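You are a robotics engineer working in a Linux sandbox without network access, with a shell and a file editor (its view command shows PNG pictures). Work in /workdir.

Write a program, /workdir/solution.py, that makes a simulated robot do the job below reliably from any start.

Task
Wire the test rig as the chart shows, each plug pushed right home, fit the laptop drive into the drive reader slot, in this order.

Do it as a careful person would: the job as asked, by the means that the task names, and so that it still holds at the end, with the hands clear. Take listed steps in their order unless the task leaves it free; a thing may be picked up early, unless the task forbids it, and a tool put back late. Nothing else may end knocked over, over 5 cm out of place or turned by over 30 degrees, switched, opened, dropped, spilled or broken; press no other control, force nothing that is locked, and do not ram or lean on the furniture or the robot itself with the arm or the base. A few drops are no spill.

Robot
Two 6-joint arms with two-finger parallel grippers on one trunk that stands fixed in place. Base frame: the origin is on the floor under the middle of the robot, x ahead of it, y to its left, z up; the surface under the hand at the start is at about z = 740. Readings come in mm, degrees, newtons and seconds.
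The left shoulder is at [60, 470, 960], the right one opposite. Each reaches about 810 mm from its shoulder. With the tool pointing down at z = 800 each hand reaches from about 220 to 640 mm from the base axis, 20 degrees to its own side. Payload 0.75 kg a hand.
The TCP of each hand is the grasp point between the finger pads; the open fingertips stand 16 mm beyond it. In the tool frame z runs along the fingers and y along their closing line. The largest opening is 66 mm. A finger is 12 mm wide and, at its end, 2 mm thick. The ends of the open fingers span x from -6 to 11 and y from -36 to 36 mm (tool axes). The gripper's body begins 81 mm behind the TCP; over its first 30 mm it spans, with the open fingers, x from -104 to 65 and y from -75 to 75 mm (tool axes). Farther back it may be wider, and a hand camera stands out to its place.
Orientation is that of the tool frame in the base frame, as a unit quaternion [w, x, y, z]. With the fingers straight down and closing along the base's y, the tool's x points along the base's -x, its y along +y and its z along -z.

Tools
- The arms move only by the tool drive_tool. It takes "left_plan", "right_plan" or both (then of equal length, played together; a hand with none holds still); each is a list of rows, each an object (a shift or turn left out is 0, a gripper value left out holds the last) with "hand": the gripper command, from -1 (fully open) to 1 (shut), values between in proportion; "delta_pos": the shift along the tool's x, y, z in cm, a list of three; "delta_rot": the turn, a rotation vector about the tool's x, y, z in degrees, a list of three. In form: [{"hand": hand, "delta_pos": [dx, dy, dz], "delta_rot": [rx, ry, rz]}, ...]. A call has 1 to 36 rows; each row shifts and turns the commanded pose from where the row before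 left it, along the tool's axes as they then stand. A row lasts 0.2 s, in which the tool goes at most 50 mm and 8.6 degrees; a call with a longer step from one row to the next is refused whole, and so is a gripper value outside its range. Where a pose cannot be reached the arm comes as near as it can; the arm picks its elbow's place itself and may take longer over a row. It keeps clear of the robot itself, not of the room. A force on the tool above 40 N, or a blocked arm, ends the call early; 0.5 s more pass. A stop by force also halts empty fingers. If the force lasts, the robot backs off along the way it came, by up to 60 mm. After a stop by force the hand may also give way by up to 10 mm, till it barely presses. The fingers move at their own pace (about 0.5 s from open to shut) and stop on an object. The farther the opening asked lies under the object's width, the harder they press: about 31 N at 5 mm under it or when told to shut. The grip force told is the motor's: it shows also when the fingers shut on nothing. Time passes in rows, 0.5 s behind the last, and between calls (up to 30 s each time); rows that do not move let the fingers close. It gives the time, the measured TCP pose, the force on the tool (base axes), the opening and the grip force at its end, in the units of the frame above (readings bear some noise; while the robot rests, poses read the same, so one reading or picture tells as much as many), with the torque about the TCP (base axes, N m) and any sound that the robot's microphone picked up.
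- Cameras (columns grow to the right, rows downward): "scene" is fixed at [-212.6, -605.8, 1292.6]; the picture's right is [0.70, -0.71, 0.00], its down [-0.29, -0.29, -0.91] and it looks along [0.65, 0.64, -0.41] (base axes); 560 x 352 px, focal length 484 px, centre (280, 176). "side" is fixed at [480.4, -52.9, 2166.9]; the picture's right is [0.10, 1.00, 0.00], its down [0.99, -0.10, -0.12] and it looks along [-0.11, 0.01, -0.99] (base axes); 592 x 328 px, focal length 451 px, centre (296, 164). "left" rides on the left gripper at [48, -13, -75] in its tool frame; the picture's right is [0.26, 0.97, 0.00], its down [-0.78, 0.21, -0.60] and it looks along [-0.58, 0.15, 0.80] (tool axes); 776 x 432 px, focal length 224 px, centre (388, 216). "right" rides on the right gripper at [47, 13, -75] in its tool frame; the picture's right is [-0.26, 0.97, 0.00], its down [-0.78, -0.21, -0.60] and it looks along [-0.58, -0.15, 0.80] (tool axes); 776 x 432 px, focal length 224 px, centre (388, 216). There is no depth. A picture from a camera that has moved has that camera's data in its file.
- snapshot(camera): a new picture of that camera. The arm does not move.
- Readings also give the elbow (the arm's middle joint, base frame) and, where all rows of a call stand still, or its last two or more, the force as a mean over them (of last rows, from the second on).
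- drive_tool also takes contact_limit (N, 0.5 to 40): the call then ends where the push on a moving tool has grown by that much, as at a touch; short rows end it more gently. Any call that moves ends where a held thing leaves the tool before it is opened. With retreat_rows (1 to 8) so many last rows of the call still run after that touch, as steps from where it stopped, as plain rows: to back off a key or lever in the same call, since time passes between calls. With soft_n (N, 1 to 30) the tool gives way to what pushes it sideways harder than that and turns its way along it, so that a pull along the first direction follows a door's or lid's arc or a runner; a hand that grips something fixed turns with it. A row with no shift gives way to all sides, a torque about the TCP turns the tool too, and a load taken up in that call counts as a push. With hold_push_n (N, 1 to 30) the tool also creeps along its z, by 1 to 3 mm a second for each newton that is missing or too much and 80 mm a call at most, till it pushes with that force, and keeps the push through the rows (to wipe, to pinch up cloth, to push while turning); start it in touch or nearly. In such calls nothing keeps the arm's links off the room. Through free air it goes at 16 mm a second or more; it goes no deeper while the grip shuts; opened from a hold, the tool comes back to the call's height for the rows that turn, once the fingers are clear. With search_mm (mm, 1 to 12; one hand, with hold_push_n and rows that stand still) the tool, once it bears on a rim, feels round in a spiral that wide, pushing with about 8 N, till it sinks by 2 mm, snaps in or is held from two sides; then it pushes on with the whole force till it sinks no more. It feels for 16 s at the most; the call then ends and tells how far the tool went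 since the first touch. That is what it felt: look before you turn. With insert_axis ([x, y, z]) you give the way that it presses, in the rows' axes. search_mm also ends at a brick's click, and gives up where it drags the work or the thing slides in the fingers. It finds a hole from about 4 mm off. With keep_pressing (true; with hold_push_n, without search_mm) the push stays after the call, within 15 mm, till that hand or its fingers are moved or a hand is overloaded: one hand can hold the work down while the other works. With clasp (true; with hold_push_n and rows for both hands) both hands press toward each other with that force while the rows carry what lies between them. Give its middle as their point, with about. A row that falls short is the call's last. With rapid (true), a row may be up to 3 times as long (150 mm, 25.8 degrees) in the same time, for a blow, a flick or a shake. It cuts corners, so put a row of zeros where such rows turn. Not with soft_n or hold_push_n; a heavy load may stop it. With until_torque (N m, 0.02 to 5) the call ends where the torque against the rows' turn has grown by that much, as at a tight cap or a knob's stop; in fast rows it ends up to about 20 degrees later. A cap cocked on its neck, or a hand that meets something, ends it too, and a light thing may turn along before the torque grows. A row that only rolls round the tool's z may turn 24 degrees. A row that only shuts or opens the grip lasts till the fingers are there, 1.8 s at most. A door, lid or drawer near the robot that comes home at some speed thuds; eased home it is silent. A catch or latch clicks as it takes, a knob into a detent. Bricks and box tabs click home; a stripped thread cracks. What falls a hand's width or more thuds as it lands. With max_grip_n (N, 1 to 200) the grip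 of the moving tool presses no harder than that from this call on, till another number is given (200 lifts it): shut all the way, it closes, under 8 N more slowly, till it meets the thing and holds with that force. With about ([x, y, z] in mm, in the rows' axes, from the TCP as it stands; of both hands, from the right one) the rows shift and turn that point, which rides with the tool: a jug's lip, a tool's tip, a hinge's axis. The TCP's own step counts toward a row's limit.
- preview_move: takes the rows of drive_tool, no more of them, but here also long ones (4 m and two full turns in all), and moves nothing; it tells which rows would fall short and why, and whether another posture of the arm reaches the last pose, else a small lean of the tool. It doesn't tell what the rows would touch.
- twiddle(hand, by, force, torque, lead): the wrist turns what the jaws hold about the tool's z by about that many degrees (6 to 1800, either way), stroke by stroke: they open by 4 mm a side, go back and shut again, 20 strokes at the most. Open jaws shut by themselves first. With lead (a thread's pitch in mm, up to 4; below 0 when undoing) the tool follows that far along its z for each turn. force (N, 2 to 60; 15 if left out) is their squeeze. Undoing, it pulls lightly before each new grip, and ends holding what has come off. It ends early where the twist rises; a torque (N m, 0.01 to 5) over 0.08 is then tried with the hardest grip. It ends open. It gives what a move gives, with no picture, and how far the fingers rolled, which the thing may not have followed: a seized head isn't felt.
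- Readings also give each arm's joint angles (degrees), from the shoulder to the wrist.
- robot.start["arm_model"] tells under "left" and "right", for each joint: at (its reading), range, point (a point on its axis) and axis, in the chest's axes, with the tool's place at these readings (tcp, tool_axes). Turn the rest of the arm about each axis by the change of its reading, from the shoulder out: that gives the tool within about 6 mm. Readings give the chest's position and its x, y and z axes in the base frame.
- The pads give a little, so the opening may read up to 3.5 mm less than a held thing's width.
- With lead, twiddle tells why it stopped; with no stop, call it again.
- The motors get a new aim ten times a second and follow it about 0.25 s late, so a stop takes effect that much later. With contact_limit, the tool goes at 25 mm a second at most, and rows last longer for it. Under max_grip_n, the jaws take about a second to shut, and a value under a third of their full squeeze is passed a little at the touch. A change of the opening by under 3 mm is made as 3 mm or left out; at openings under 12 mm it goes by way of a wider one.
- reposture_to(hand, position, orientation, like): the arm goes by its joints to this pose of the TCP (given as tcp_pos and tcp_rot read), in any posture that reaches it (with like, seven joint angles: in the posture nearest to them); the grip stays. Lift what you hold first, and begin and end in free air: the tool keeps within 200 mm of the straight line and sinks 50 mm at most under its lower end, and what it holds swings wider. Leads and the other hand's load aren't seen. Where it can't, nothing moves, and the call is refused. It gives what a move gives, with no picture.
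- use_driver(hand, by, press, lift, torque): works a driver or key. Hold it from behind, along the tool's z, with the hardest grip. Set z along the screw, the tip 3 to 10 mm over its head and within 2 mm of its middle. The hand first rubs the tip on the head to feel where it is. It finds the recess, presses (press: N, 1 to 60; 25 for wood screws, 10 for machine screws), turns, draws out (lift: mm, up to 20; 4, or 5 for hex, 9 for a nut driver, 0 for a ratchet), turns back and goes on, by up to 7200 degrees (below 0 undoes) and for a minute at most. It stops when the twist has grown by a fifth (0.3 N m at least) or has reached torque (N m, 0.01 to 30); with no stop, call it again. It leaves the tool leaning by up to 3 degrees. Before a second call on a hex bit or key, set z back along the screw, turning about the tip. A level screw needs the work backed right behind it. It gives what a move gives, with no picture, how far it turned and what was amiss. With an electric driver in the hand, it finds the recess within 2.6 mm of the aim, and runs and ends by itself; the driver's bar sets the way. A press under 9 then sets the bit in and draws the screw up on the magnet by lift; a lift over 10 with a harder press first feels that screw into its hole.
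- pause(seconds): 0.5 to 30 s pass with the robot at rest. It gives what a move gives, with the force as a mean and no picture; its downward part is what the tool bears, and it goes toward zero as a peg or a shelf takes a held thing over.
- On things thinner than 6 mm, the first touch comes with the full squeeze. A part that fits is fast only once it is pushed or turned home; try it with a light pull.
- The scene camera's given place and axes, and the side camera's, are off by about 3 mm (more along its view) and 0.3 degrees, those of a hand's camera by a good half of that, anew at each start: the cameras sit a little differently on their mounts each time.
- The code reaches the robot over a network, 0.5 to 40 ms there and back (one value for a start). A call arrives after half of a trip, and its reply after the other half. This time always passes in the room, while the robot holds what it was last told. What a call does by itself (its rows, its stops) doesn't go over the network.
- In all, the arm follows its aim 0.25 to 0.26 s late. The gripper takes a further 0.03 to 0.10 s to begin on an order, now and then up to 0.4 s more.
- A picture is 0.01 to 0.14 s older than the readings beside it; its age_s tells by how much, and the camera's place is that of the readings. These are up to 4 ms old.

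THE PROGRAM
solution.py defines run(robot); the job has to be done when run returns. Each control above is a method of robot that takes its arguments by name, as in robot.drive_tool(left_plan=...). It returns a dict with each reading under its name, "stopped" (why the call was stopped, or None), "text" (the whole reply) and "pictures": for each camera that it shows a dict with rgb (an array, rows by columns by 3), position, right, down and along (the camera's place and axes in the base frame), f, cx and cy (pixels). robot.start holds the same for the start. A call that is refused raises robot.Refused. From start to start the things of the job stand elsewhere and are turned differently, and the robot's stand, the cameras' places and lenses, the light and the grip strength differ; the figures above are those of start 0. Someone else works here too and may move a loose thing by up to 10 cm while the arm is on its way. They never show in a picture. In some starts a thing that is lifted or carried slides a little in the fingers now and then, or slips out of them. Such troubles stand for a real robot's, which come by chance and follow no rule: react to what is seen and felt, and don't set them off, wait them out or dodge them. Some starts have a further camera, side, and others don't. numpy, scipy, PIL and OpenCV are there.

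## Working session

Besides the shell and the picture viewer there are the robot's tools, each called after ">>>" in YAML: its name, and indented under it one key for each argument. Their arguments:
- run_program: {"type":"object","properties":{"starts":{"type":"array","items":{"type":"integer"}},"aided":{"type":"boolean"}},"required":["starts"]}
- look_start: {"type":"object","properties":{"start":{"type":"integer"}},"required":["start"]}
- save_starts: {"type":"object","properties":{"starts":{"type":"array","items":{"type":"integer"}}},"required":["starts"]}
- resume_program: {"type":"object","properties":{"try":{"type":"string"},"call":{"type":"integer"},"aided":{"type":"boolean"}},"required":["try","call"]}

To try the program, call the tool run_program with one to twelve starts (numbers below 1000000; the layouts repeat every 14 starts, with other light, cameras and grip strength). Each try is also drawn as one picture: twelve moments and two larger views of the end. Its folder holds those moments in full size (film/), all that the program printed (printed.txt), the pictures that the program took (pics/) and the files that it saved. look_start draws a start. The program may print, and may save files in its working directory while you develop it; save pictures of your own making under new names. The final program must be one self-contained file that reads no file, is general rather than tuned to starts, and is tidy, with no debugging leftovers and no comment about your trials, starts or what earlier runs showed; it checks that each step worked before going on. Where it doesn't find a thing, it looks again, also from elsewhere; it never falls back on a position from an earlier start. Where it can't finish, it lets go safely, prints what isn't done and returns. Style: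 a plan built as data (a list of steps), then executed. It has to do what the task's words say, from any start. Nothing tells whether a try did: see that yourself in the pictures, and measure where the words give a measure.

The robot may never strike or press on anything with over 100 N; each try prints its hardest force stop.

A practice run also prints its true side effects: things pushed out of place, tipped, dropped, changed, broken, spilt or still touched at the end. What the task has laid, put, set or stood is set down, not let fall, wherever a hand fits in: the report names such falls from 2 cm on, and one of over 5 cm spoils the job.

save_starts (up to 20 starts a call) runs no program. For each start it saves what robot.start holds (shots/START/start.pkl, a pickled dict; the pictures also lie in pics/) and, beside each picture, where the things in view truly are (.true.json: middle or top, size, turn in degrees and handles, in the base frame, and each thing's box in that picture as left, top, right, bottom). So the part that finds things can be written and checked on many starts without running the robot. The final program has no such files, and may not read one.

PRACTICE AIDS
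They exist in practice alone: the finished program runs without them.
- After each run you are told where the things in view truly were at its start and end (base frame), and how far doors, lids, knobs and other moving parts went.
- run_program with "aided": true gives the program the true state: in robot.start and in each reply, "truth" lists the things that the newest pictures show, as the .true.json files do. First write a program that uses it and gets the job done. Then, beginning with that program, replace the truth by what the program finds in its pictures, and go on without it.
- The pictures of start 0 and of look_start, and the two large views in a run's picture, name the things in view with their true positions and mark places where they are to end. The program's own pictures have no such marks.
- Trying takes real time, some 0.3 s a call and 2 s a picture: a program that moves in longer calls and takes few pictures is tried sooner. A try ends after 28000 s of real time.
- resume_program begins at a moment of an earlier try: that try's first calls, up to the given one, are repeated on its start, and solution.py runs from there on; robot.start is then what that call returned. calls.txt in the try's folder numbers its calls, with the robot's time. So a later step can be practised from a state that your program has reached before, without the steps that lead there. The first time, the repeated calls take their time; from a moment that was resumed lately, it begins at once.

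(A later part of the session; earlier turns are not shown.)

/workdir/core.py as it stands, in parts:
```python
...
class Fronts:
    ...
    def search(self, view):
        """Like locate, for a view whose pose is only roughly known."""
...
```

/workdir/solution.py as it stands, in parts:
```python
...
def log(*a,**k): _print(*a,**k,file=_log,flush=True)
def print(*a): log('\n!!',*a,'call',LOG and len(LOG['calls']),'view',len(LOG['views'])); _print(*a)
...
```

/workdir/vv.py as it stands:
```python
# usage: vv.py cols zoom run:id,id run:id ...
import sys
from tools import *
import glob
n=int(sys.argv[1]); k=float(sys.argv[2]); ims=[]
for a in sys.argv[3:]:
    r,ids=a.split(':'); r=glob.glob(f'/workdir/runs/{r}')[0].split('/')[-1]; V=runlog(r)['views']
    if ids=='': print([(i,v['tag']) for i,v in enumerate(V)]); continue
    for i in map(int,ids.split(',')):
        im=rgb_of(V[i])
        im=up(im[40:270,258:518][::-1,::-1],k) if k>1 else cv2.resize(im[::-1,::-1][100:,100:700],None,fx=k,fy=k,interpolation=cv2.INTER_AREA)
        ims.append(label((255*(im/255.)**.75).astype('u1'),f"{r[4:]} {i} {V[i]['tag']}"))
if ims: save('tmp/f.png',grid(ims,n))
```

View /workdir/tmp/f1.png

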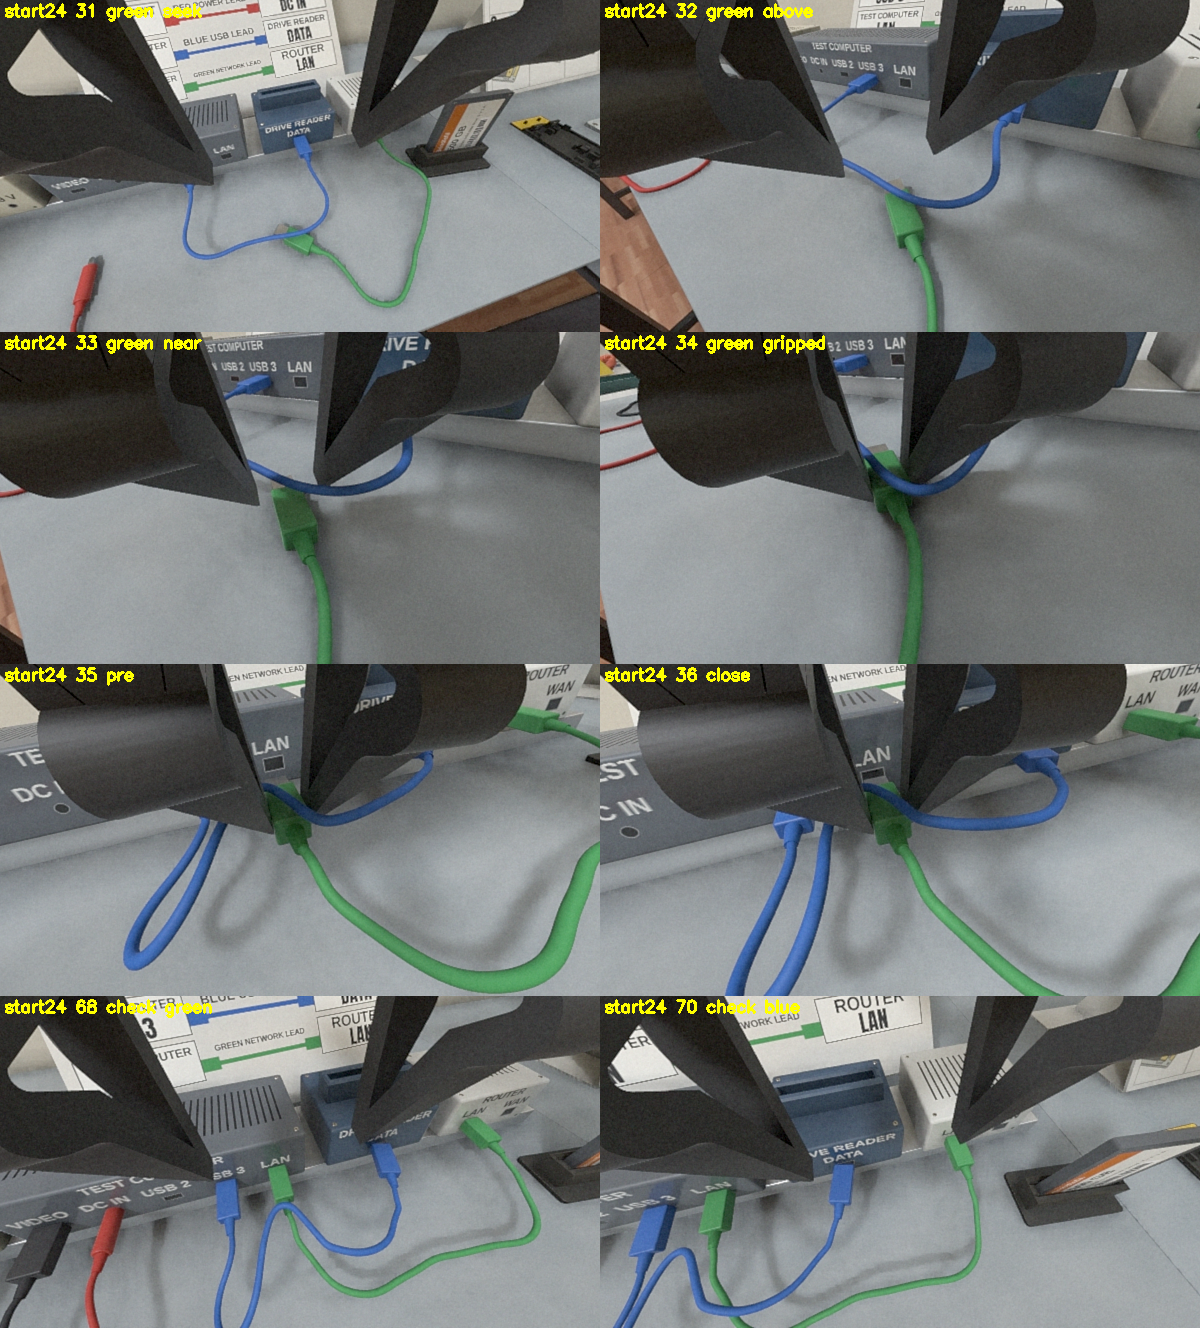

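View /workdir/tmp/f.png

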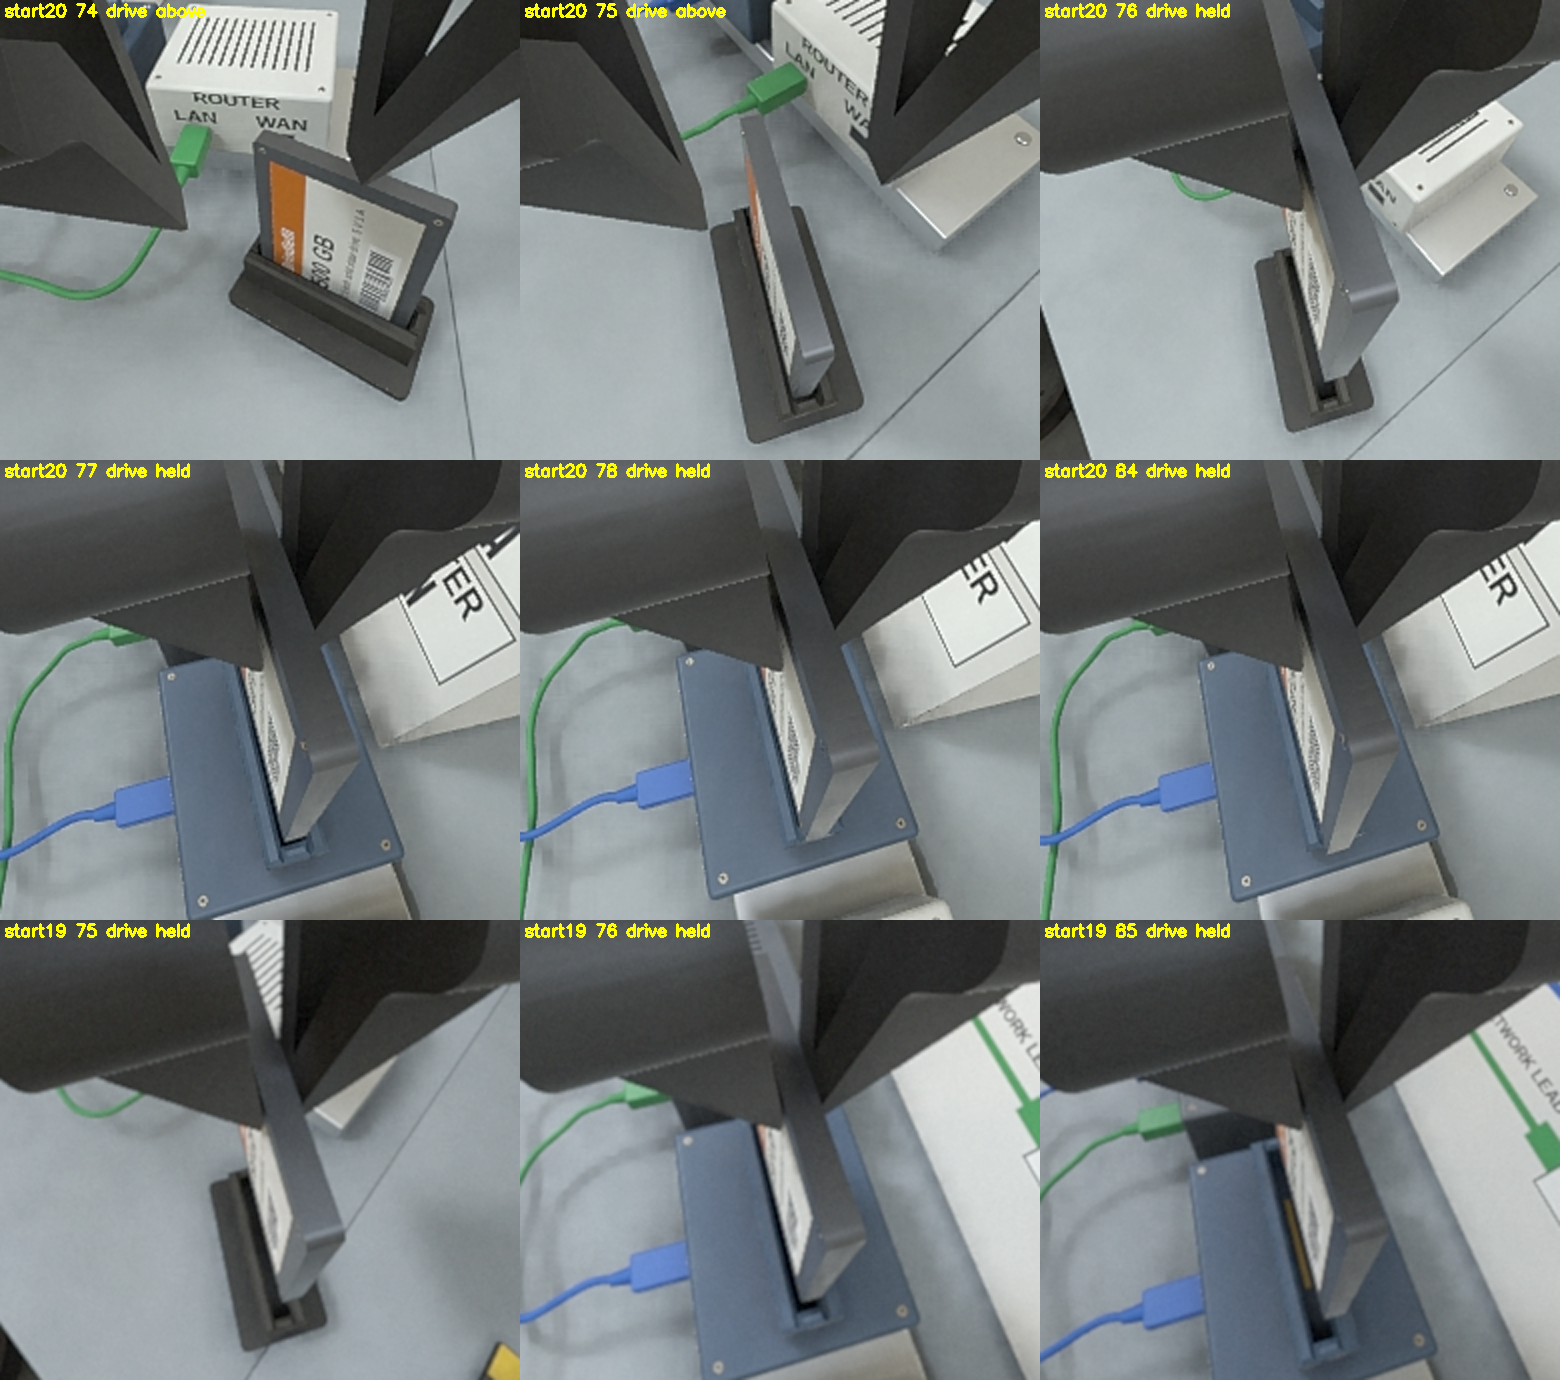

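View /workdir/runs/020_start20/film.png

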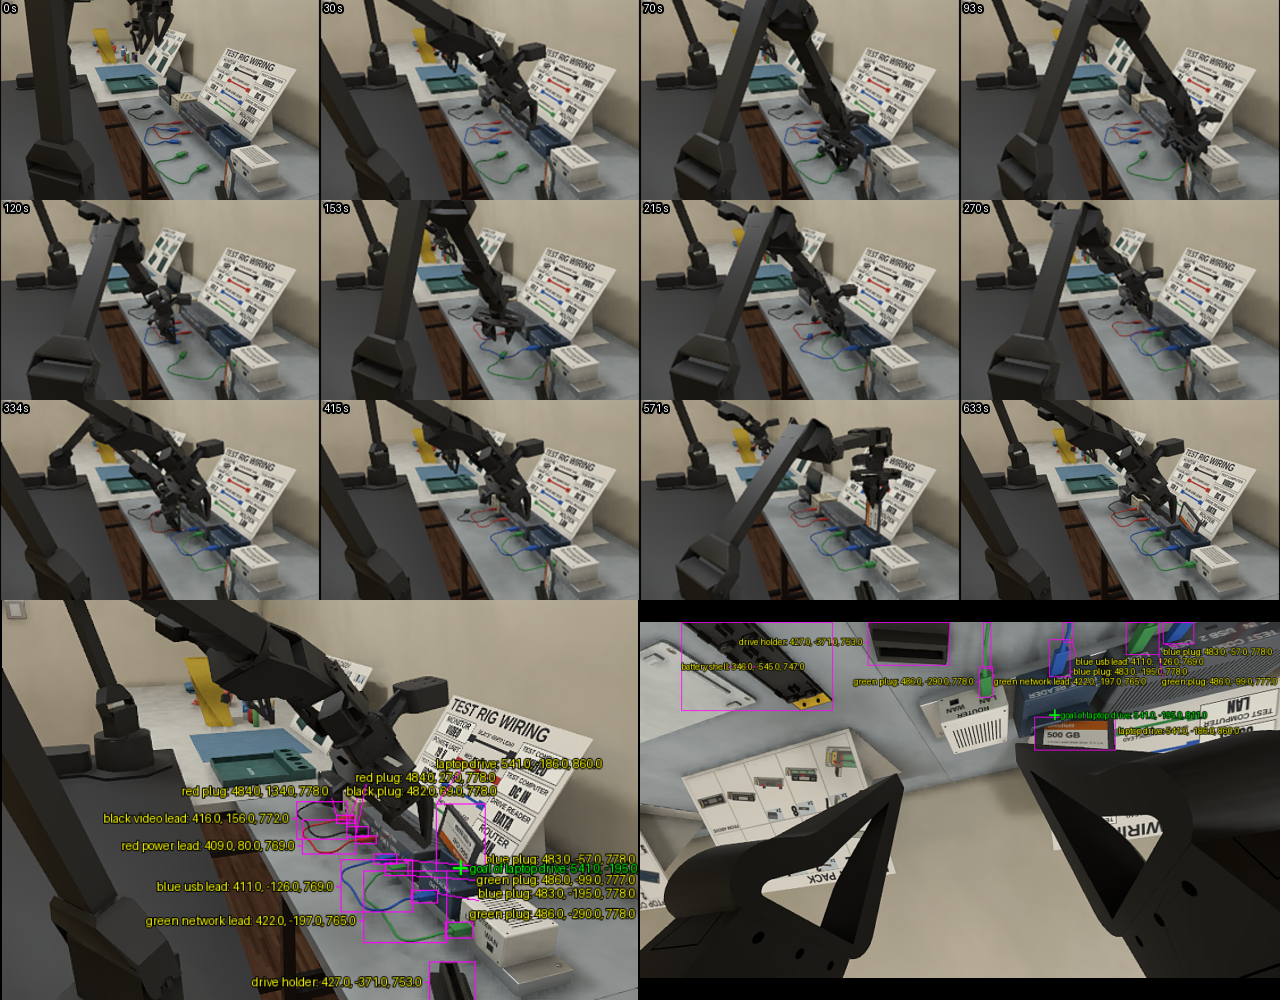

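```bash
cd /workdir && for r in runs/018* runs/019* runs/020*; do echo "## $r"; sed -n '/^ drive \[/,$p' $r/log.txt | head -7 | cut -c1-220; done; cat dat.py
```

```text
## runs/018_start0
## runs/019_start15
 drive [-0.5, 0.0, -0.6, 0.1, -0.5, 0.1] 1.00
 drive [-1.6, -0.2, 0.0, -0.1, -0.1, -0.3] 0.79
 grip 6.0
 held [-0.2, 0.2, -0.5, -0.9, 0.7, -0.1] 0.95
 held [-0.1, -0.0, -0.3, -0.2, 0.1, 0.0] 0.98
 [1.8, -0.7, 27.4] [-0.4, -1.0, 22.9] [-1.0, 0.1, 16.4] [-0.1, 0.2, 9.9] [-0.1, 0.1, 1.4] 8 [-0.4, -0.2, 0.2]  16 [-0.5, -0.2, -0.0]  24 [-0.9, -0.2, -1.3]  30 [-2.4, -0.3, -5.2] 
 seated ([2.9, 0.4, 0.2, -0.0, 0.1, 0.4], np.float64(1.0))
## runs/019_start16
 drive [-0.5, 1.6, -0.7, -0.0, -0.7, -1.1] 1.00
 drive [-2.2, 0.2, -0.0, 0.1, -0.1, -0.2] 0.88
 grip 6.0
 held [-0.3, -0.1, -1.1, -0.9, 0.6, -0.2] 0.97
 held [-0.1, 0.1, -0.3, 0.0, 0.2, 0.1] 1.00
 [-0.0, 0.1, 28.0] [-0.4, -0.0, 22.4] [-1.3, -0.3, 16.3] [-0.1, 0.1, 10.0] [-0.2, 0.0, 4.3] 8 [-2.5, -1.6, -0.3]  16 [-2.6, -0.4, -0.7]  24 [-3.0, -0.7, -2.9]  30 [-4.1, -1.2, -7.8] 
 seated ([2.8, -1.6, -0.4, -0.0, -0.2, 0.3], np.float64(1.0))
## runs/019_start17
 drive [-0.7, -1.4, 0.1, -0.1, 0.1, -0.5] 1.00
 drive [-1.8, 0.6, 0.1, -0.3, 0.3, 0.5] 0.96
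 grip 5.9
 held [-0.2, -1.2, -0.3, -1.7, 1.1, 0.1] 0.95
 held [-0.1, 0.2, -0.4, -0.1, 0.1, 0.4] 0.95
 [1.4, 0.3, 29.5] [0.2, -0.1, 24.7] [-0.9, -0.1, 16.6] [-1.9, -1.7, 5.9] [-1.3, -1.2, -0.3] 8 [-2.1, 0.3, -1.0]  16 [-2.1, 1.1, -1.0]  24 [-3.8, 0.8, -5.7]  30 [-4.6, -1.0, -15.3] 
 seated ([1.8, -0.9, 0.9, -0.1, 0.5, 0.1], np.float64(1.0))
## runs/019_start18
 drive [-0.5, 0.2, -0.6, 0.1, -0.5, 0.4] 1.00
 drive [-1.9, 0.2, 0.0, -0.1, -0.1, -0.2] 0.83
 grip 6.0
 held [-0.8, 0.9, -3.1, 0.0, 0.1, -0.4] 0.65
 held [-1.2, 0.4, -4.4, -1.3, 0.8, -0.3] 1.00
 held [-0.1, -0.1, -0.6, -0.4, 0.2, 0.2] 1.00
 [-1.6, 1.0, 24.9] [-0.6, -1.1, 21.5] [0.9, 1.4, 20.1] [0.1, -0.8, 10.7] [-0.1, 0.4, 3.2] 8 [-2.2, -1.5, -3.7]  16 [-2.8, -0.0, -4.6]  24 [-2.4, -0.1, -5.9]  30 [-2.6, -1.0, -9.6] 
## runs/019_start19
 drive [-0.5, 0.0, -0.1, -0.0, -0.0, 0.2] 1.00
 drive [-1.3, 0.4, 0.1, -0.2, 0.1, 0.0] 0.88
 grip 5.8
 held [-0.9, 0.5, -3.7, -1.4, 1.1, -0.4] 0.98
 held [-0.1, 0.1, -0.8, -0.4, 0.2, 0.3] 0.98
 [-1.1, -1.4, 23.8] [-1.0, -0.4, 21.8] [0.6, 1.7, 21.6] [0.8, 1.4, 15.7] held [-0.2, 0.4, -0.8, 0.2, 0.7, 0.1] 1.00
 [0.2, 1.2, 27.5] [1.1, -0.3, 24.8] [-1.3, 0.3, 13.0] [-2.4, -0.2, 7.7] [-1.5, 0.2, 1.1] 8 [-2.7, 0.3, -5.1]  16 [-3.6, 1.7, -5.9]  24 [-2.9, 1.2, -8.3]  30 [-3.5, 0.8, -12.9] 
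## runs/019_start20
## runs/020_start19
 drive [-0.6, 0.3, -0.1, -0.1, -0.1, 0.1] 1.00
 drive [-1.4, 0.1, 0.1, -0.2, 0.1, 0.1] 0.98
 grip 5.8
 held [-0.6, -1.6, -2.9, -0.2, 0.4, -0.2] 0.91
 held [-0.2, 0.0, -0.8, -0.3, 0.2, 0.2] 0.95
 [-0.6, -0.1, 28.6] [0.4, 0.4, 28.4] held [-0.3, 0.3, -1.3, -0.1, 0.6, 0.2] 0.98
 held [0.0, 0.1, 0.1, 0.1, -0.1, 0.2] 1.00
## runs/020_start20
 drive [-0.8, 0.5, -0.6, -0.0, -0.4, -0.3] 1.00
 drive [-2.3, 0.3, 0.1, -0.2, 0.3, 0.4] 0.96
 grip 6.0
 held [-0.0, 3.5, -0.0, 0.5, 0.0, 0.1] 0.64
 held [-0.4, 2.7, -2.4, 2.1, -0.6, -0.1] 0.75
 held [-0.1, 0.0, -0.3, 0.0, 0.1, 0.1] 0.80
 [-1.9, -1.0, 23.2] [-0.7, -0.2, 23.5] [0.9, 0.9, 18.7] [3.1, 2.1, 17.6] held [0.1, 0.6, 0.5, 0.4, 0.0, 0.1] 0.73
## runs/020_start21
 drive [0.6, -0.9, -0.4, 0.2, -0.3, 0.1] 1.00
 drive [-1.8, -0.0, 0.1, -0.3, 0.1, 0.2] 0.96
 grip 6.1
 held [-0.1, 0.1, -0.2, -1.1, 0.1, -0.0] 0.93
 held [-0.1, 0.0, -0.5, -0.1, 0.2, 0.2] 0.95
 [-0.4, -1.5, 26.3] [0.8, -0.2, 24.5] [-0.1, 1.4, 20.0] [0.4, -0.0, 12.2] [0.7, -0.0, 4.9] 8 [-1.7, -1.6, -0.1]  16 [-2.7, 0.2, -0.6] 
 seated ([2.0, -0.6, 0.1, -0.1, 0.1, 0.2], np.float64(1.0))
## runs/020_start22
 drive [0.4, -0.3, -0.3, -0.1, -0.2, 0.2] 1.00
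 drive [-1.7, -0.1, 0.0, -0.1, -0.3, -0.3] 0.81
 grip 5.9
 held [-0.3, -0.7, -0.9, -1.9, 0.5, -0.1] 0.90
 held [-0.1, 0.4, -0.5, 0.2, 0.1, 0.2] 0.93
 [-1.5, 0.1, 23.5] [-0.6, 0.4, 23.5] [-0.3, -0.7, 17.1] [0.1, -0.4, 11.9] [0.5, 0.5, 4.1] 8 [-0.5, -0.5, -0.4]  16 [-0.5, 2.1, -1.5] 
 seated ([3.2, 0.1, 0.2, 0.0, 0.1, 0.9], np.float64(1.0))
## runs/020_start23
 drive [-0.4, -0.2, -0.1, -0.0, 0.0, -0.1] 1.00
 drive [-1.2, 0.2, 0.0, -0.1, -0.2, -0.4] 0.88
 grip 6.0
 held [-0.8, -0.5, -2.6, -1.4, 1.2, -0.3] 0.95
 held [-0.1, 0.3, -0.4, -0.0, 0.2, 0.2] 0.98
 [2.7, 0.6, 28.6] [-0.6, -0.5, 23.8] [-0.6, -0.3, 17.5] [-0.6, -0.1, 9.9] [-0.3, 0.3, 1.6] 8 [-1.0, 0.2, -2.8]  16 [0.0, 0.6, -3.0] 
 seated ([2.4, -0.2, 0.6, -0.1, 0.4, 0.4], np.float64(1.0))
## runs/020_start24
 drive [-0.8, 1.3, -0.3, -0.1, -0.2, -0.7] 1.00
 drive [-1.5, -0.2, 0.0, -0.1, -0.1, -0.0] 0.81
 grip 5.9
 held [-0.3, -1.8, -1.0, 0.3, 0.2, -0.1] 0.86
 held [-0.1, 0.2, -0.4, 0.2, 0.1, 0.2] 0.91
 [0.2, 1.0, 28.9] [0.9, -0.1, 25.1] [-0.1, -0.7, 18.3] [-1.5, -1.0, 5.8] [-1.4, -1.1, -1.3] 8 [-0.9, -1.5, -2.1]  16 [-0.5, -1.4, -2.2] 
 seated ([2.8, -0.4, 0.3, -0.0, 0.2, 0.6], np.float64(1.0))
## runs/020_start25
 drive [-1.0, 0.7, -0.4, -0.1, -0.4, -0.3] 1.00
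 drive [-1.8, 0.3, 0.0, -0.2, 0.2, 0.0] 0.92
 grip 6.1
 held [0.2, -2.0, 0.7, 0.9, 0.3, 0.0] 0.86
 held [-0.0, 0.1, -0.2, 0.1, -0.1, 0.2] 0.95
 [0.7, -1.0, 27.1] [0.7, 1.1, 26.0] [-0.4, 0.6, 20.7] [0.1, 0.2, 12.3] [-0.4, -0.9, 0.9] 8 [-1.3, -2.1, 0.1]  16 [-1.7, -2.1, -0.0] 
 seated ([3.6, -1.5, -0.1, -0.0, -0.0, 0.7], np.float64(1.0))
## runs/020_start26
 drive [0.4, -0.7, -0.5, 0.1, -0.1, 0.4] 1.00
 drive [-1.8, 0.0, 0.0, -0.2, -0.2, -0.3] 0.83
 grip 6.0
 held [0.0, -0.4, 0.2, -1.0, 0.2, -0.0] 0.88
 held [-0.1, 0.0, -0.2, -0.2, 0.0, 0.1] 0.97
 [1.5, 1.4, 30.8] [-0.5, 0.2, 21.9] [-0.8, -0.6, 17.6] [-0.4, -0.4, 9.7] [-0.8, -0.8, 1.6] 8 [-2.0, -0.4, 0.5]  16 [-1.7, 0.3, 0.2] 
 seated ([2.7, -0.7, 0.3, -0.0, 0.3, 0.3], np.float64(1.0))
## runs/020_start27
 drive [0.3, -0.9, -0.5, -0.0, -0.6, 0.5] 1.00
 drive [-1.9, 0.1, 0.0, -0.1, -0.3, -0.2] 0.81
 grip 5.9
 held [-0.2, 0.4, -0.5, -0.8, 0.6, -0.0] 1.00
 held [-0.1, 0.1, -0.3, -0.2, 0.0, 0.1] 1.00
 [0.4, -0.3, 28.7] [-0.1, 0.1, 22.5] [-0.8, 0.1, 17.3] [-0.5, 0.4, 10.5] [-0.2, 0.3, 3.3] 8 [-3.0, 0.2, -1.0]  16 [-3.1, 0.1, -1.1] 
 seated ([2.7, -1.2, -0.3, -0.0, -0.1, 0.1], np.float64(1.0))
from tools import *; import core; from core import *
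import glob
np.set_printoptions(suppress=True,linewidth=200,precision=2)
def mkview(d,pose=None):
    v=View(dict(rgb=rgb_of(d),f=d['f'],cx=d['cx'],cy=d['cy']),pose or Pose(*d['pose']))
    hidden=np.zeros(v.grey.shape,np.uint8); m=Pose(*d['mount'])
    for piece,side in itertools.product(FINGER,(-1,1)):
        px=v.project((piece+EY*d['opening']/2)*[1,side,1],m)
        cv2.fillConvexPoly(hidden,cv2.convexHull(np.round(px.clip(-3000,3000)).astype(np.int32)),1)
    v.free=cv2.dilate(hidden,np.ones((3,3),np.uint8))==0; v.located=d['located']; v.d=d
    return v
def things(L,truth=None):
    T={}
    for t in L['start']['truth']: T.setdefault(t['name'],[]).append(t)
    O=np.array([T['drive reader slot'][0]['top'][0]-44,T['drive reader slot'][0]['top'][1],739.7])
    if truth is not None:
        T={}
        for t in truth: T.setdefault(t['name'],[]).append(t)
    return T,O
RUNS13=['013_start112','013_start113','013_start100','013_start104','013_start107']
def draw(v,plug,pose,fit=None,edges=None,k=4,size=(70,70),gamma=.7):
    c=v.project(pose([-plug.length*.6,0,0])).astype(int); x0,y0=c[0]-size[0],c[1]-size[1]
    im=cv2.warpAffine(v.rgb,np.float32([[k,0,-k*x0],[0,k,-k*y0]]),(2*k*size[0],2*k*size[1]),flags=cv2.INTER_CUBIC)
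    im=np.ascontiguousarray((255*(im.clip(0,255)/255)**gamma).astype('u1'))
    e=plug.edges(v,pose) if edges is None else edges
    for i,p in enumerate(v.project(pose(e[:,0]))):
        f=1 if fit is None or len(fit.found)!=len(e) else fit.found[i]
        cv2.circle(im,tuple(np.round((p-[x0,y0])*k*8).astype(int)),10,(255,255,0) if f==1 else (255,0,255) if f==0 else (0,255,255),-1,cv2.LINE_AA,3)
    return im[::-1,::-1]

_runlog=runlog
def runlog(r):
    L=_runlog(r)
    if int(r[:3])<=15:
        for d in L['views']:
            for k in('pose','tool','raw'):
                if k in d: d[k]=(d[k][0],d[k][1]+[0,0,3])
    return Lsed: can't read runs/018_start0/log.txt: No such file or directory
```

```bash
cd /workdir && python vv.py 3 1 020_start26: | cut -c1-1900; python vv.py 3 2 020_start26:31,32,33,41,42,50,51,52,53
```

```text
[(0, None), (1, 'cal'), (2, 'cal'), (3, 'cal'), (4, 'cal'), (5, 'cal'), (6, 'survey'), (7, 'survey'), (8, 'survey'), (9, 'survey'), (10, 'survey'), (11, 'survey'), (12, 'drive seek'), (13, 'green seek'), (14, 'green above'), (15, 'green near'), (16, 'green gripped'), (17, 'pre'), (18, 'close'), (19, 'green seek'), (20, 'green above'), (21, 'green near'), (22, 'green gripped'), (23, 'pre'), (24, 'close'), (25, 'blue seek'), (26, 'blue above'), (27, 'blue near'), (28, 'blue gripped'), (29, 'pre'), (30, 'close'), (31, 'blue seek'), (32, 'blue above'), (33, 'blue near'), (34, 'blue seek'), (35, 'blue above'), (36, 'blue near'), (37, 'blue seek'), (38, 'blue above'), (39, 'blue near'), (40, 'blue seek'), (41, 'blue above'), (42, 'blue near'), (43, 'red seek'), (44, 'red above'), (45, 'red near'), (46, 'red gripped'), (47, 'pre'), (48, 'pre'), (49, 'close'), (50, 'red seek'), (51, 'red above'), (52, 'red near'), (53, 'red gripped'), (54, 'red seek'),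 (55, 'red seek'), (56, 'red above'), (57, 'red near'), (58, 'red gripped'), (59, 'red seek'), (60, 'red seek'), (61, 'red above'), (62, 'red near'), (63, 'red seek'), (64, 'red above'), (65, 'red near'), (66, 'black seek'), (67, 'black above'), (68, 'black near'), (69, 'black gripped'), (70, 'pre'), (71, 'close'), (72, 'black seek'), (73, 'black seek'), (74, 'black seek'), (75, 'black above'), (76, 'black near'), (77, 'black gripped'), (78, 'pre'), (79, 'pre'), (80, 'close'), (81, 'check black'), (82, 'check red'), (83, 'check red'), (84, 'check red'), (85, 'check black'), (86, 'check red'), (87, 'check blue'), (88, 'check blue'), (89, 'check blue'), (90, 'check green'), (91, 'check blue'), (92, 'check green'), (93, 'blue seek'), (94, 'blue above'), (95, 'blue near'), (96, 'blue gripped'), (97, 'pre'), (98, 'close'), (99, 'red seek'), (100, 'red above'), (101, 'red near'), (102, 'red gripped'), (103, 'pre'), (104, 'pre'), (105,
```

View /workdir/tmp/f.png

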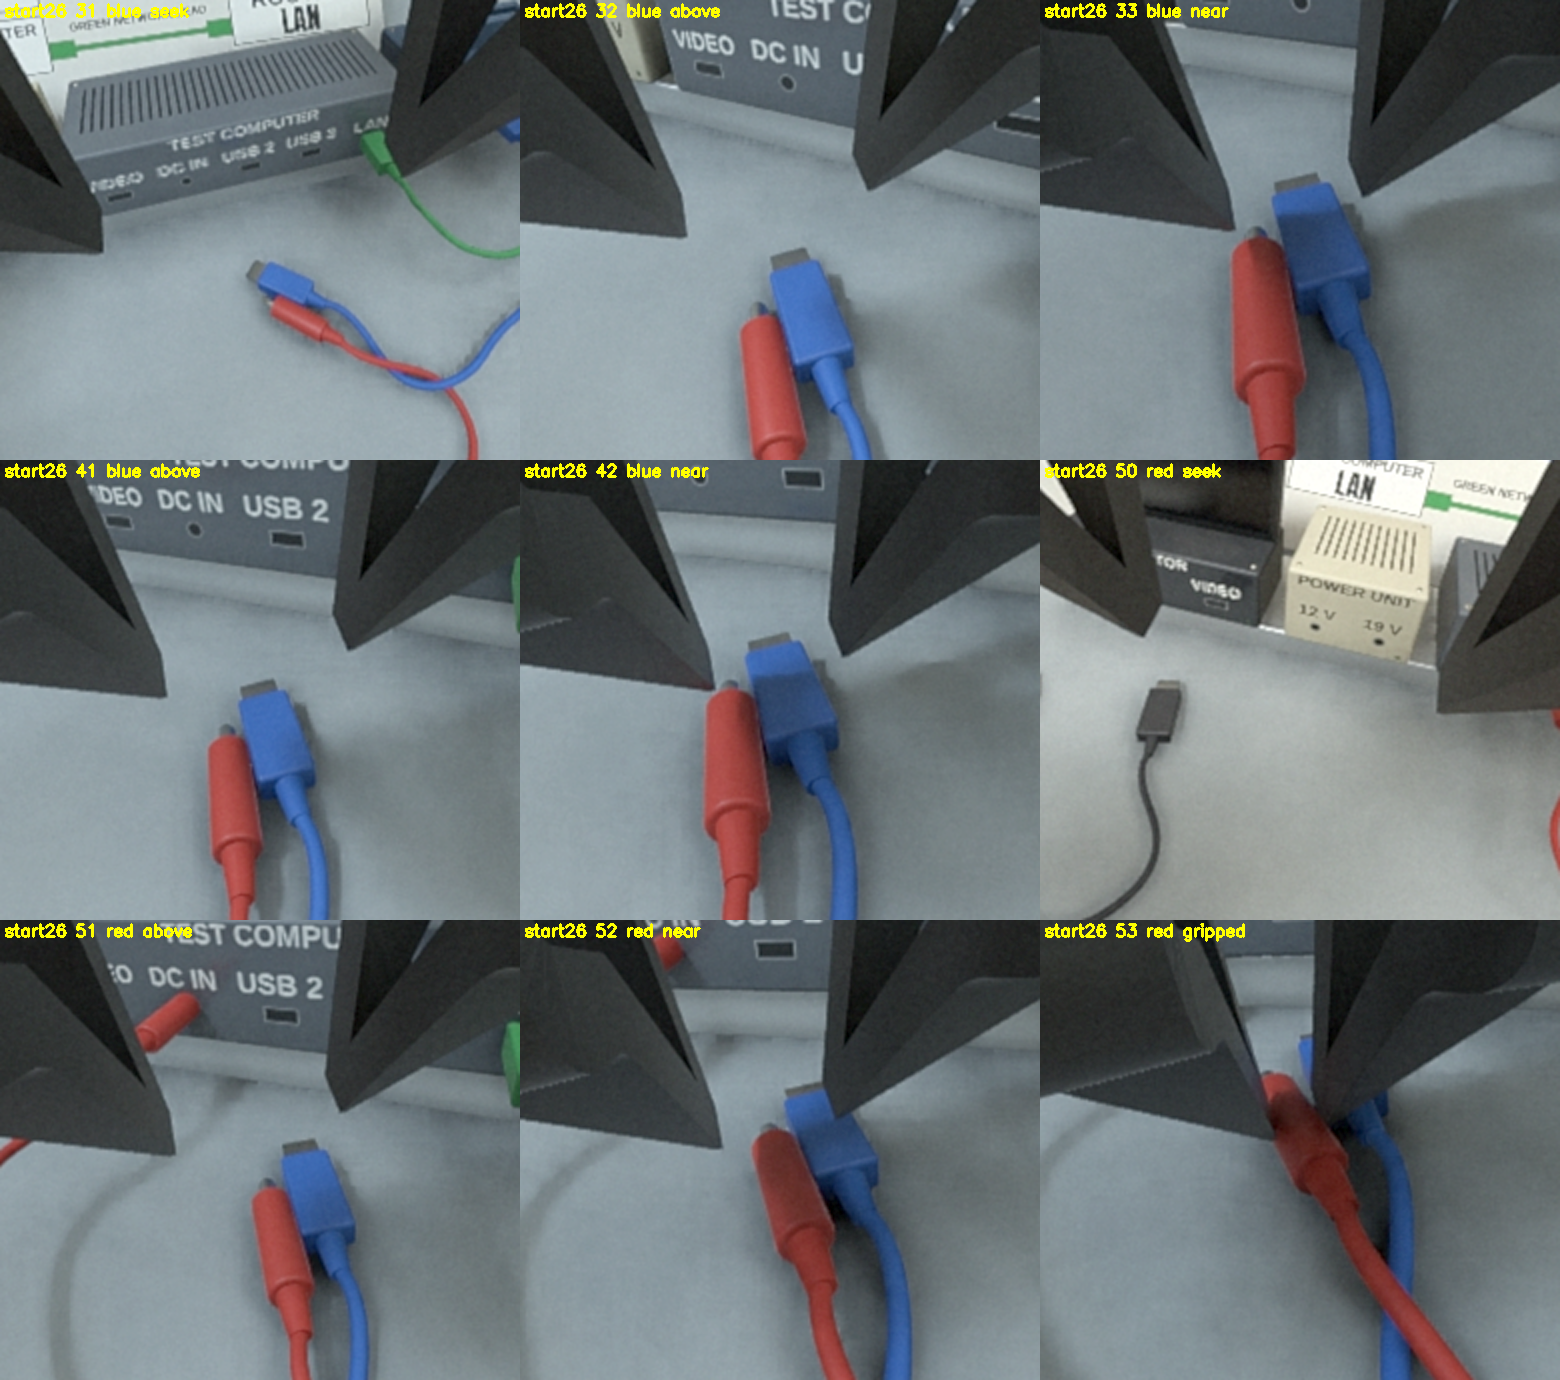

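```bash
cd /workdir && cat > an24.py <<'E'
import glob,re,ast,sys,numpy as np
rows=[]
for f in sorted(sum((glob.glob(f'runs/{a}*/log.txt') for a in sys.argv[1:]),[])):
    t=open(f).read()
    sv=ast.literal_eval(re.search(r'survey (\{.*?\})',t).group(1))
    seq=re.findall(r'== (\w+) ([-\d.]+) \[([-\d.]+), ([-\d.]+)\] (-?\d+)',t)
    seen={};done=set();out=[]
    for c,y,px,py,h in seq:
        k=c+str(int(float(y)))
        if k in done or k not in sv: continue
        done.add(k); p=np.array([float(px),float(py),float(h)]); d=p-sv[k]
        if c in seen: rows.append((c,seen[c][0],seen[c][1],int(float(y)),sv[k],np.round(d).tolist()))
        else: seen[c]=(int(float(y)),sv[k])
        out.append(k+('' if abs(d[:2]).max()<6 else '*'))
    print(f.split('/')[1],' '.join(out))
for r in sorted(rows): print(r)
E
python an24.py 019 020; grep -A7 '== green 96' runs/020_start24/log.txt
```

```text
019_start15 blue138 green96* green-96* blue0 red222 black264 red329 black440*
019_start16 green96 green-96* blue0 blue138* red329 red222* black264 black440*
019_start17 green96 green-96* blue0 blue138* red222 black264 red329 black440*
019_start18 blue0 blue138* green96 green-96* red222 red329 black264 black440*
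019_start19 green-96 blue0 blue138* green96* red222 black264 red329* black440*
019_start20 green-96 blue0 green96 blue138*
020_start19 green-96 blue0 blue138* green96 red222 black264 red329* black440*
020_start20 green-96 blue0 green96 blue138* red329 red222* black264 black440*
020_start21 blue0 blue138* green96 green-96* red222 black264 red329* black440*
020_start22 red329 red222 blue138 green96 green-96 blue0*
020_start23 red329 black264 black440* red222* blue138 green96* green-96* blue0*
020_start24 green-96 blue0 blue138* green96* red222 black264 red329 black440*
020_start25 blue138 green96 green-96* blue0 red222 black264 red329 black440*
020_start26 green96 green-96* blue0 blue138* red222* red329* black264 black440*
020_start27 green96 green-96 blue0 blue138* red222 red329 black264 black440*
('black', 264, [-89.0, 420.0, -11], 440, [-72.0, 510.0, -11], [-41.0, -92.0, 66.0])
('black', 264, [-79.0, 426.0, 29], 440, [-125.0, 505.0, 29], [-9.0, -70.0, 46.0])
('black', 264, [-64.0, 460.0, -28], 440, [-20.0, 541.0, -28], [-93.0, -126.0, 89.0])
('black', 264, [-55.0, 452.0, 14], 440, [-77.0, 541.0, 14], [-31.0, -118.0, 42.0])
('black', 264, [-52.0, 428.0, -28], 440, [-10.0, 509.0, -27], [-69.0, -100.0, 68.0])
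('black', 264, [-44.0, 369.0, -19], 440, [-14.0, 456.0, -19], [-48.0, -54.0, 54.0])
('black', 264, [-43.0, 393.0, 20], 440, [-75.0, 480.0, 20], [-18.0, -47.0, 36.0])
('black', 264, [-43.0, 407.0, 32], 440, [-92.0, 485.0, 32], [-12.0, -49.0, 31.0])
('black', 264, [-25.0, 444.0, 6], 440, [-35.0, 535.0, 6], [-55.0, -113.0, 45.0])
('black', 264, [-15.0, 355.0, 9], 440, [-29.0, 446.0, 9], [-19.0, -30.0, 27.0])
('black', 264, [-15.0, 355.0, 9], 440, [-29.0, 446.0, 9], [-16.0, -20.0, 31.0])
('black', 264, [-13.0, 362.0, 27], 440, [-54.0, 444.0, 27], [-3.0, 15.0, 68.0])
('black', 264, [-9.0, 401.0, 29], 440, [-53.0, 482.0, 29], [-28.0, -54.0, 20.0])
('blue', 0, [-89.0, 114.0, -25], 138, [-59.0, 202.0, -25], [1.0, -14.0, 71.0])
('blue', 0, [-82.0, 110.0, -4], 138, [-74.0, 201.0, -5], [-17.0, -48.0, 54.0])
('blue', 0, [-81.0, 109.0, -25], 138, [-42.0, 196.0, -24], [-25.0, -53.0, 61.0])
('blue', 0, [-77.0, 123.0, -20], 138, [-45.0, 210.0, -19], [-38.0, -32.0, 81.0])
('blue', 0, [-76.0, 123.0, -20], 138, [-45.0, 210.0, -19], [-39.0, -28.0, 89.0])
('blue', 0, [-67.0, 106.0, 4], 138, [-73.0, 197.0, 3], [-17.0, -50.0, 43.0])
('blue', 0, [-67.0, 106.0, 4], 138, [-73.0, 197.0, 3], [-9.0, -31.0, 49.0])
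('blue', 0, [-59.0, 124.0, 13], 138, [-82.0, 213.0, 14], [-11.0, -22.0, 54.0])
('blue', 0, [-39.0, 82.0, 3], 138, [-45.0, 173.0, 3], [-21.0, -36.0, 31.0])
('blue', 0, [-25.0, 96.0, 11], 138, [-43.0, 186.0, 11], [-19.0, -36.0, 30.0])
('blue', 0, [-16.0, 104.0, -3], 138, [-10.0, 196.0, -3], [-51.0, -53.0, 38.0])
('blue', 138, [-65.0, 152.0, 13], 0, [-82.0, 30.0, -5], [58.0, -41.0, -31.0])
('blue', 138, [-57.0, 131.0, 23], 0, [-19.0, 47.0, 23], [-0.0, 1.0, -18.0])
('blue', 138, [-56.0, 107.0, 16], 0, [-31.0, 18.0, 14], [26.0, -9.0, -29.0])
('blue', 138, [-8.0, 146.0, -26], 0, [-51.0, 63.0, -28], [-0.0, -0.0, 29.0])
('green', -96, [-122.0, -48.0, -9], 96, [-107.0, 43.0, -9], [7.0, 2.0, 57.0])
('green', -96, [-67.0, -37.0, 26], 96, [-108.0, 45.0, 26], [2.0, 2.0, 24.0])
('green', -96, [-67.0, -37.0, 26], 96, [-108.0, 45.0, 26], [7.0, 2.0, 23.0])
('green', -96, [-60.0, -41.0, 18], 96, [-89.0, 46.0, 18], [2.0, 1.0, 28.0])
('green', -96, [-60.0, -41.0, 18], 96, [-89.0, 46.0, 18], [2.0, 2.0, 26.0])
('green', 96, [-102.0, -6.0, 31], -96, [-54.0, -84.0, 31], [-4.0, 20.0, -72.0])
('green', 96, [-90.0, 25.0, -2], -96, [-94.0, -67.0, -2], [3.0, 6.0, -48.0])
('green', 96, [-82.0, 2.0, -16], -96, [-107.0, -86.0, -16], [-0.0, 13.0, -45.0])
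('green', 96, [-53.0, -23.0, -30], -96, [-100.0, -102.0, -30], [-4.0, 32.0, -29.0])
('green', 96, [-53.0, 1.0, -12], -96, [-72.0, -89.0, -12], [-10.0, 24.0, -36.0])
('green', 96, [-42.0, 5.0, 12], -96, [-23.0, -86.0, 11], [-33.0, 40.0, -43.0])
('green', 96, [-33.0, -27.0, 10], -96, [-16.0, -117.0, 10], [-47.0, 65.0, -48.0])
('green', 96, [-30.0, 3.0, -27], -96, [-98.0, -84.0, -37], [-0.0, 3.0, -22.0])
('green', 96, [-11.0, -52.0, -19], -96, [-43.0, -139.0, -21], [-37.0, 73.0, -28.0])
('green', 96, [-10.0, 18.0, -25], -96, [-48.0, -65.0, -24], [0.0, 1.0, -14.0])
('red', 222, [-122.0, 232.0, -16], 329, [-97.0, 320.0, -16], [8.0, 9.0, 45.0])
('red', 222, [-122.0, 260.0, -18], 329, [-94.0, 347.0, -18], [5.0, 15.0, 72.0])
('red', 222, [-122.0, 260.0, -18], 329, [-94.0, 347.0, -18], [5.0, 20.0, 70.0])
('red', 222, [-104.0, 269.0, 14], 329, [-127.0, 357.0, 14], [-1.0, 0.0, 45.0])
('red', 222, [-84.0, 272.0, 21], 329, [-129.0, 355.0, 22], [71.0, -189.0, 13.0])
('red', 222, [-75.0, 240.0, 7], 329, [-87.0, 332.0, 8], [3.0, 4.0, 21.0])
('red', 222, [-74.0, 280.0, 14], 329, [-96.0, 370.0, 14], [-0.0, 2.0, 37.0])
('red', 222, [-67.0, 276.0, -16], 329, [-41.0, 364.0, -17], [-2.0, 1.0, 47.0])
('red', 222, [-58.0, 244.0, -2], 329, [-55.0, 336.0, -2], [0.0, 2.0, 20.0])
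('red', 222, [-21.0, 264.0, 19], 329, [-52.0, 351.0, 19], [-0.0, 1.0, 7.0])
('red', 329, [-64.0, 310.0, 9], 222, [-50.0, 219.0, 9], [2.0, -3.0, -25.0])
('red', 329, [-58.0, 312.0, 27], 222, [-16.0, 230.0, 27], [-8.0, -3.0, -35.0])
('red', 329, [-34.0, 244.0, 1], 222, [-32.0, 152.0, 1], [-21.0, 18.0, -41.0])
('red', 329, [-5.0, 267.0, -2], 222, [-8.0, 175.0, -2], [-18.0, 22.0, -20.0])
== green 96.0 [-100.1, 44.8] 48 t=201
 grasp right cost 0.0 [-16.1, 0.0, 12.5] 25
 above [-0.6, 0.1, 0.3, -0.6, 0.5, 0.2] 0.83
 near [-0.5, 0.0, 0.1, 0.5, 0.8, 0.2] 0.88
 down [-0.5, -0.7, -0.1, -0.2, 0.1, -0.1] grip 13.9  hold 0.68 [0.6, 0.3, -0.1, -0.1, -0.4, 0.4] 
 draw out 40
  hold 0.68 [0.2, -0.2, -0.3, -0.3, 1.5, -0.4]   hold 0.65 [-0.4, -0.1, 0.2, -0.4, 0.1, -0.4] 
  at [96.0, 0.0] [-2.0, -0.2, -1.1] [0.2, 1.8, -0.6] > [1.9, -0.1, -0.2] 6 [4.0, -0.4, -0.0] 18   10 [7.4, -0.5, -0.2] 12   14 [8.8, -0.3, -0.1] 26   18 [11.0, -0.2, -0.1] 24   22 [14.0, -0.4, -0.3] 32 snap 
```

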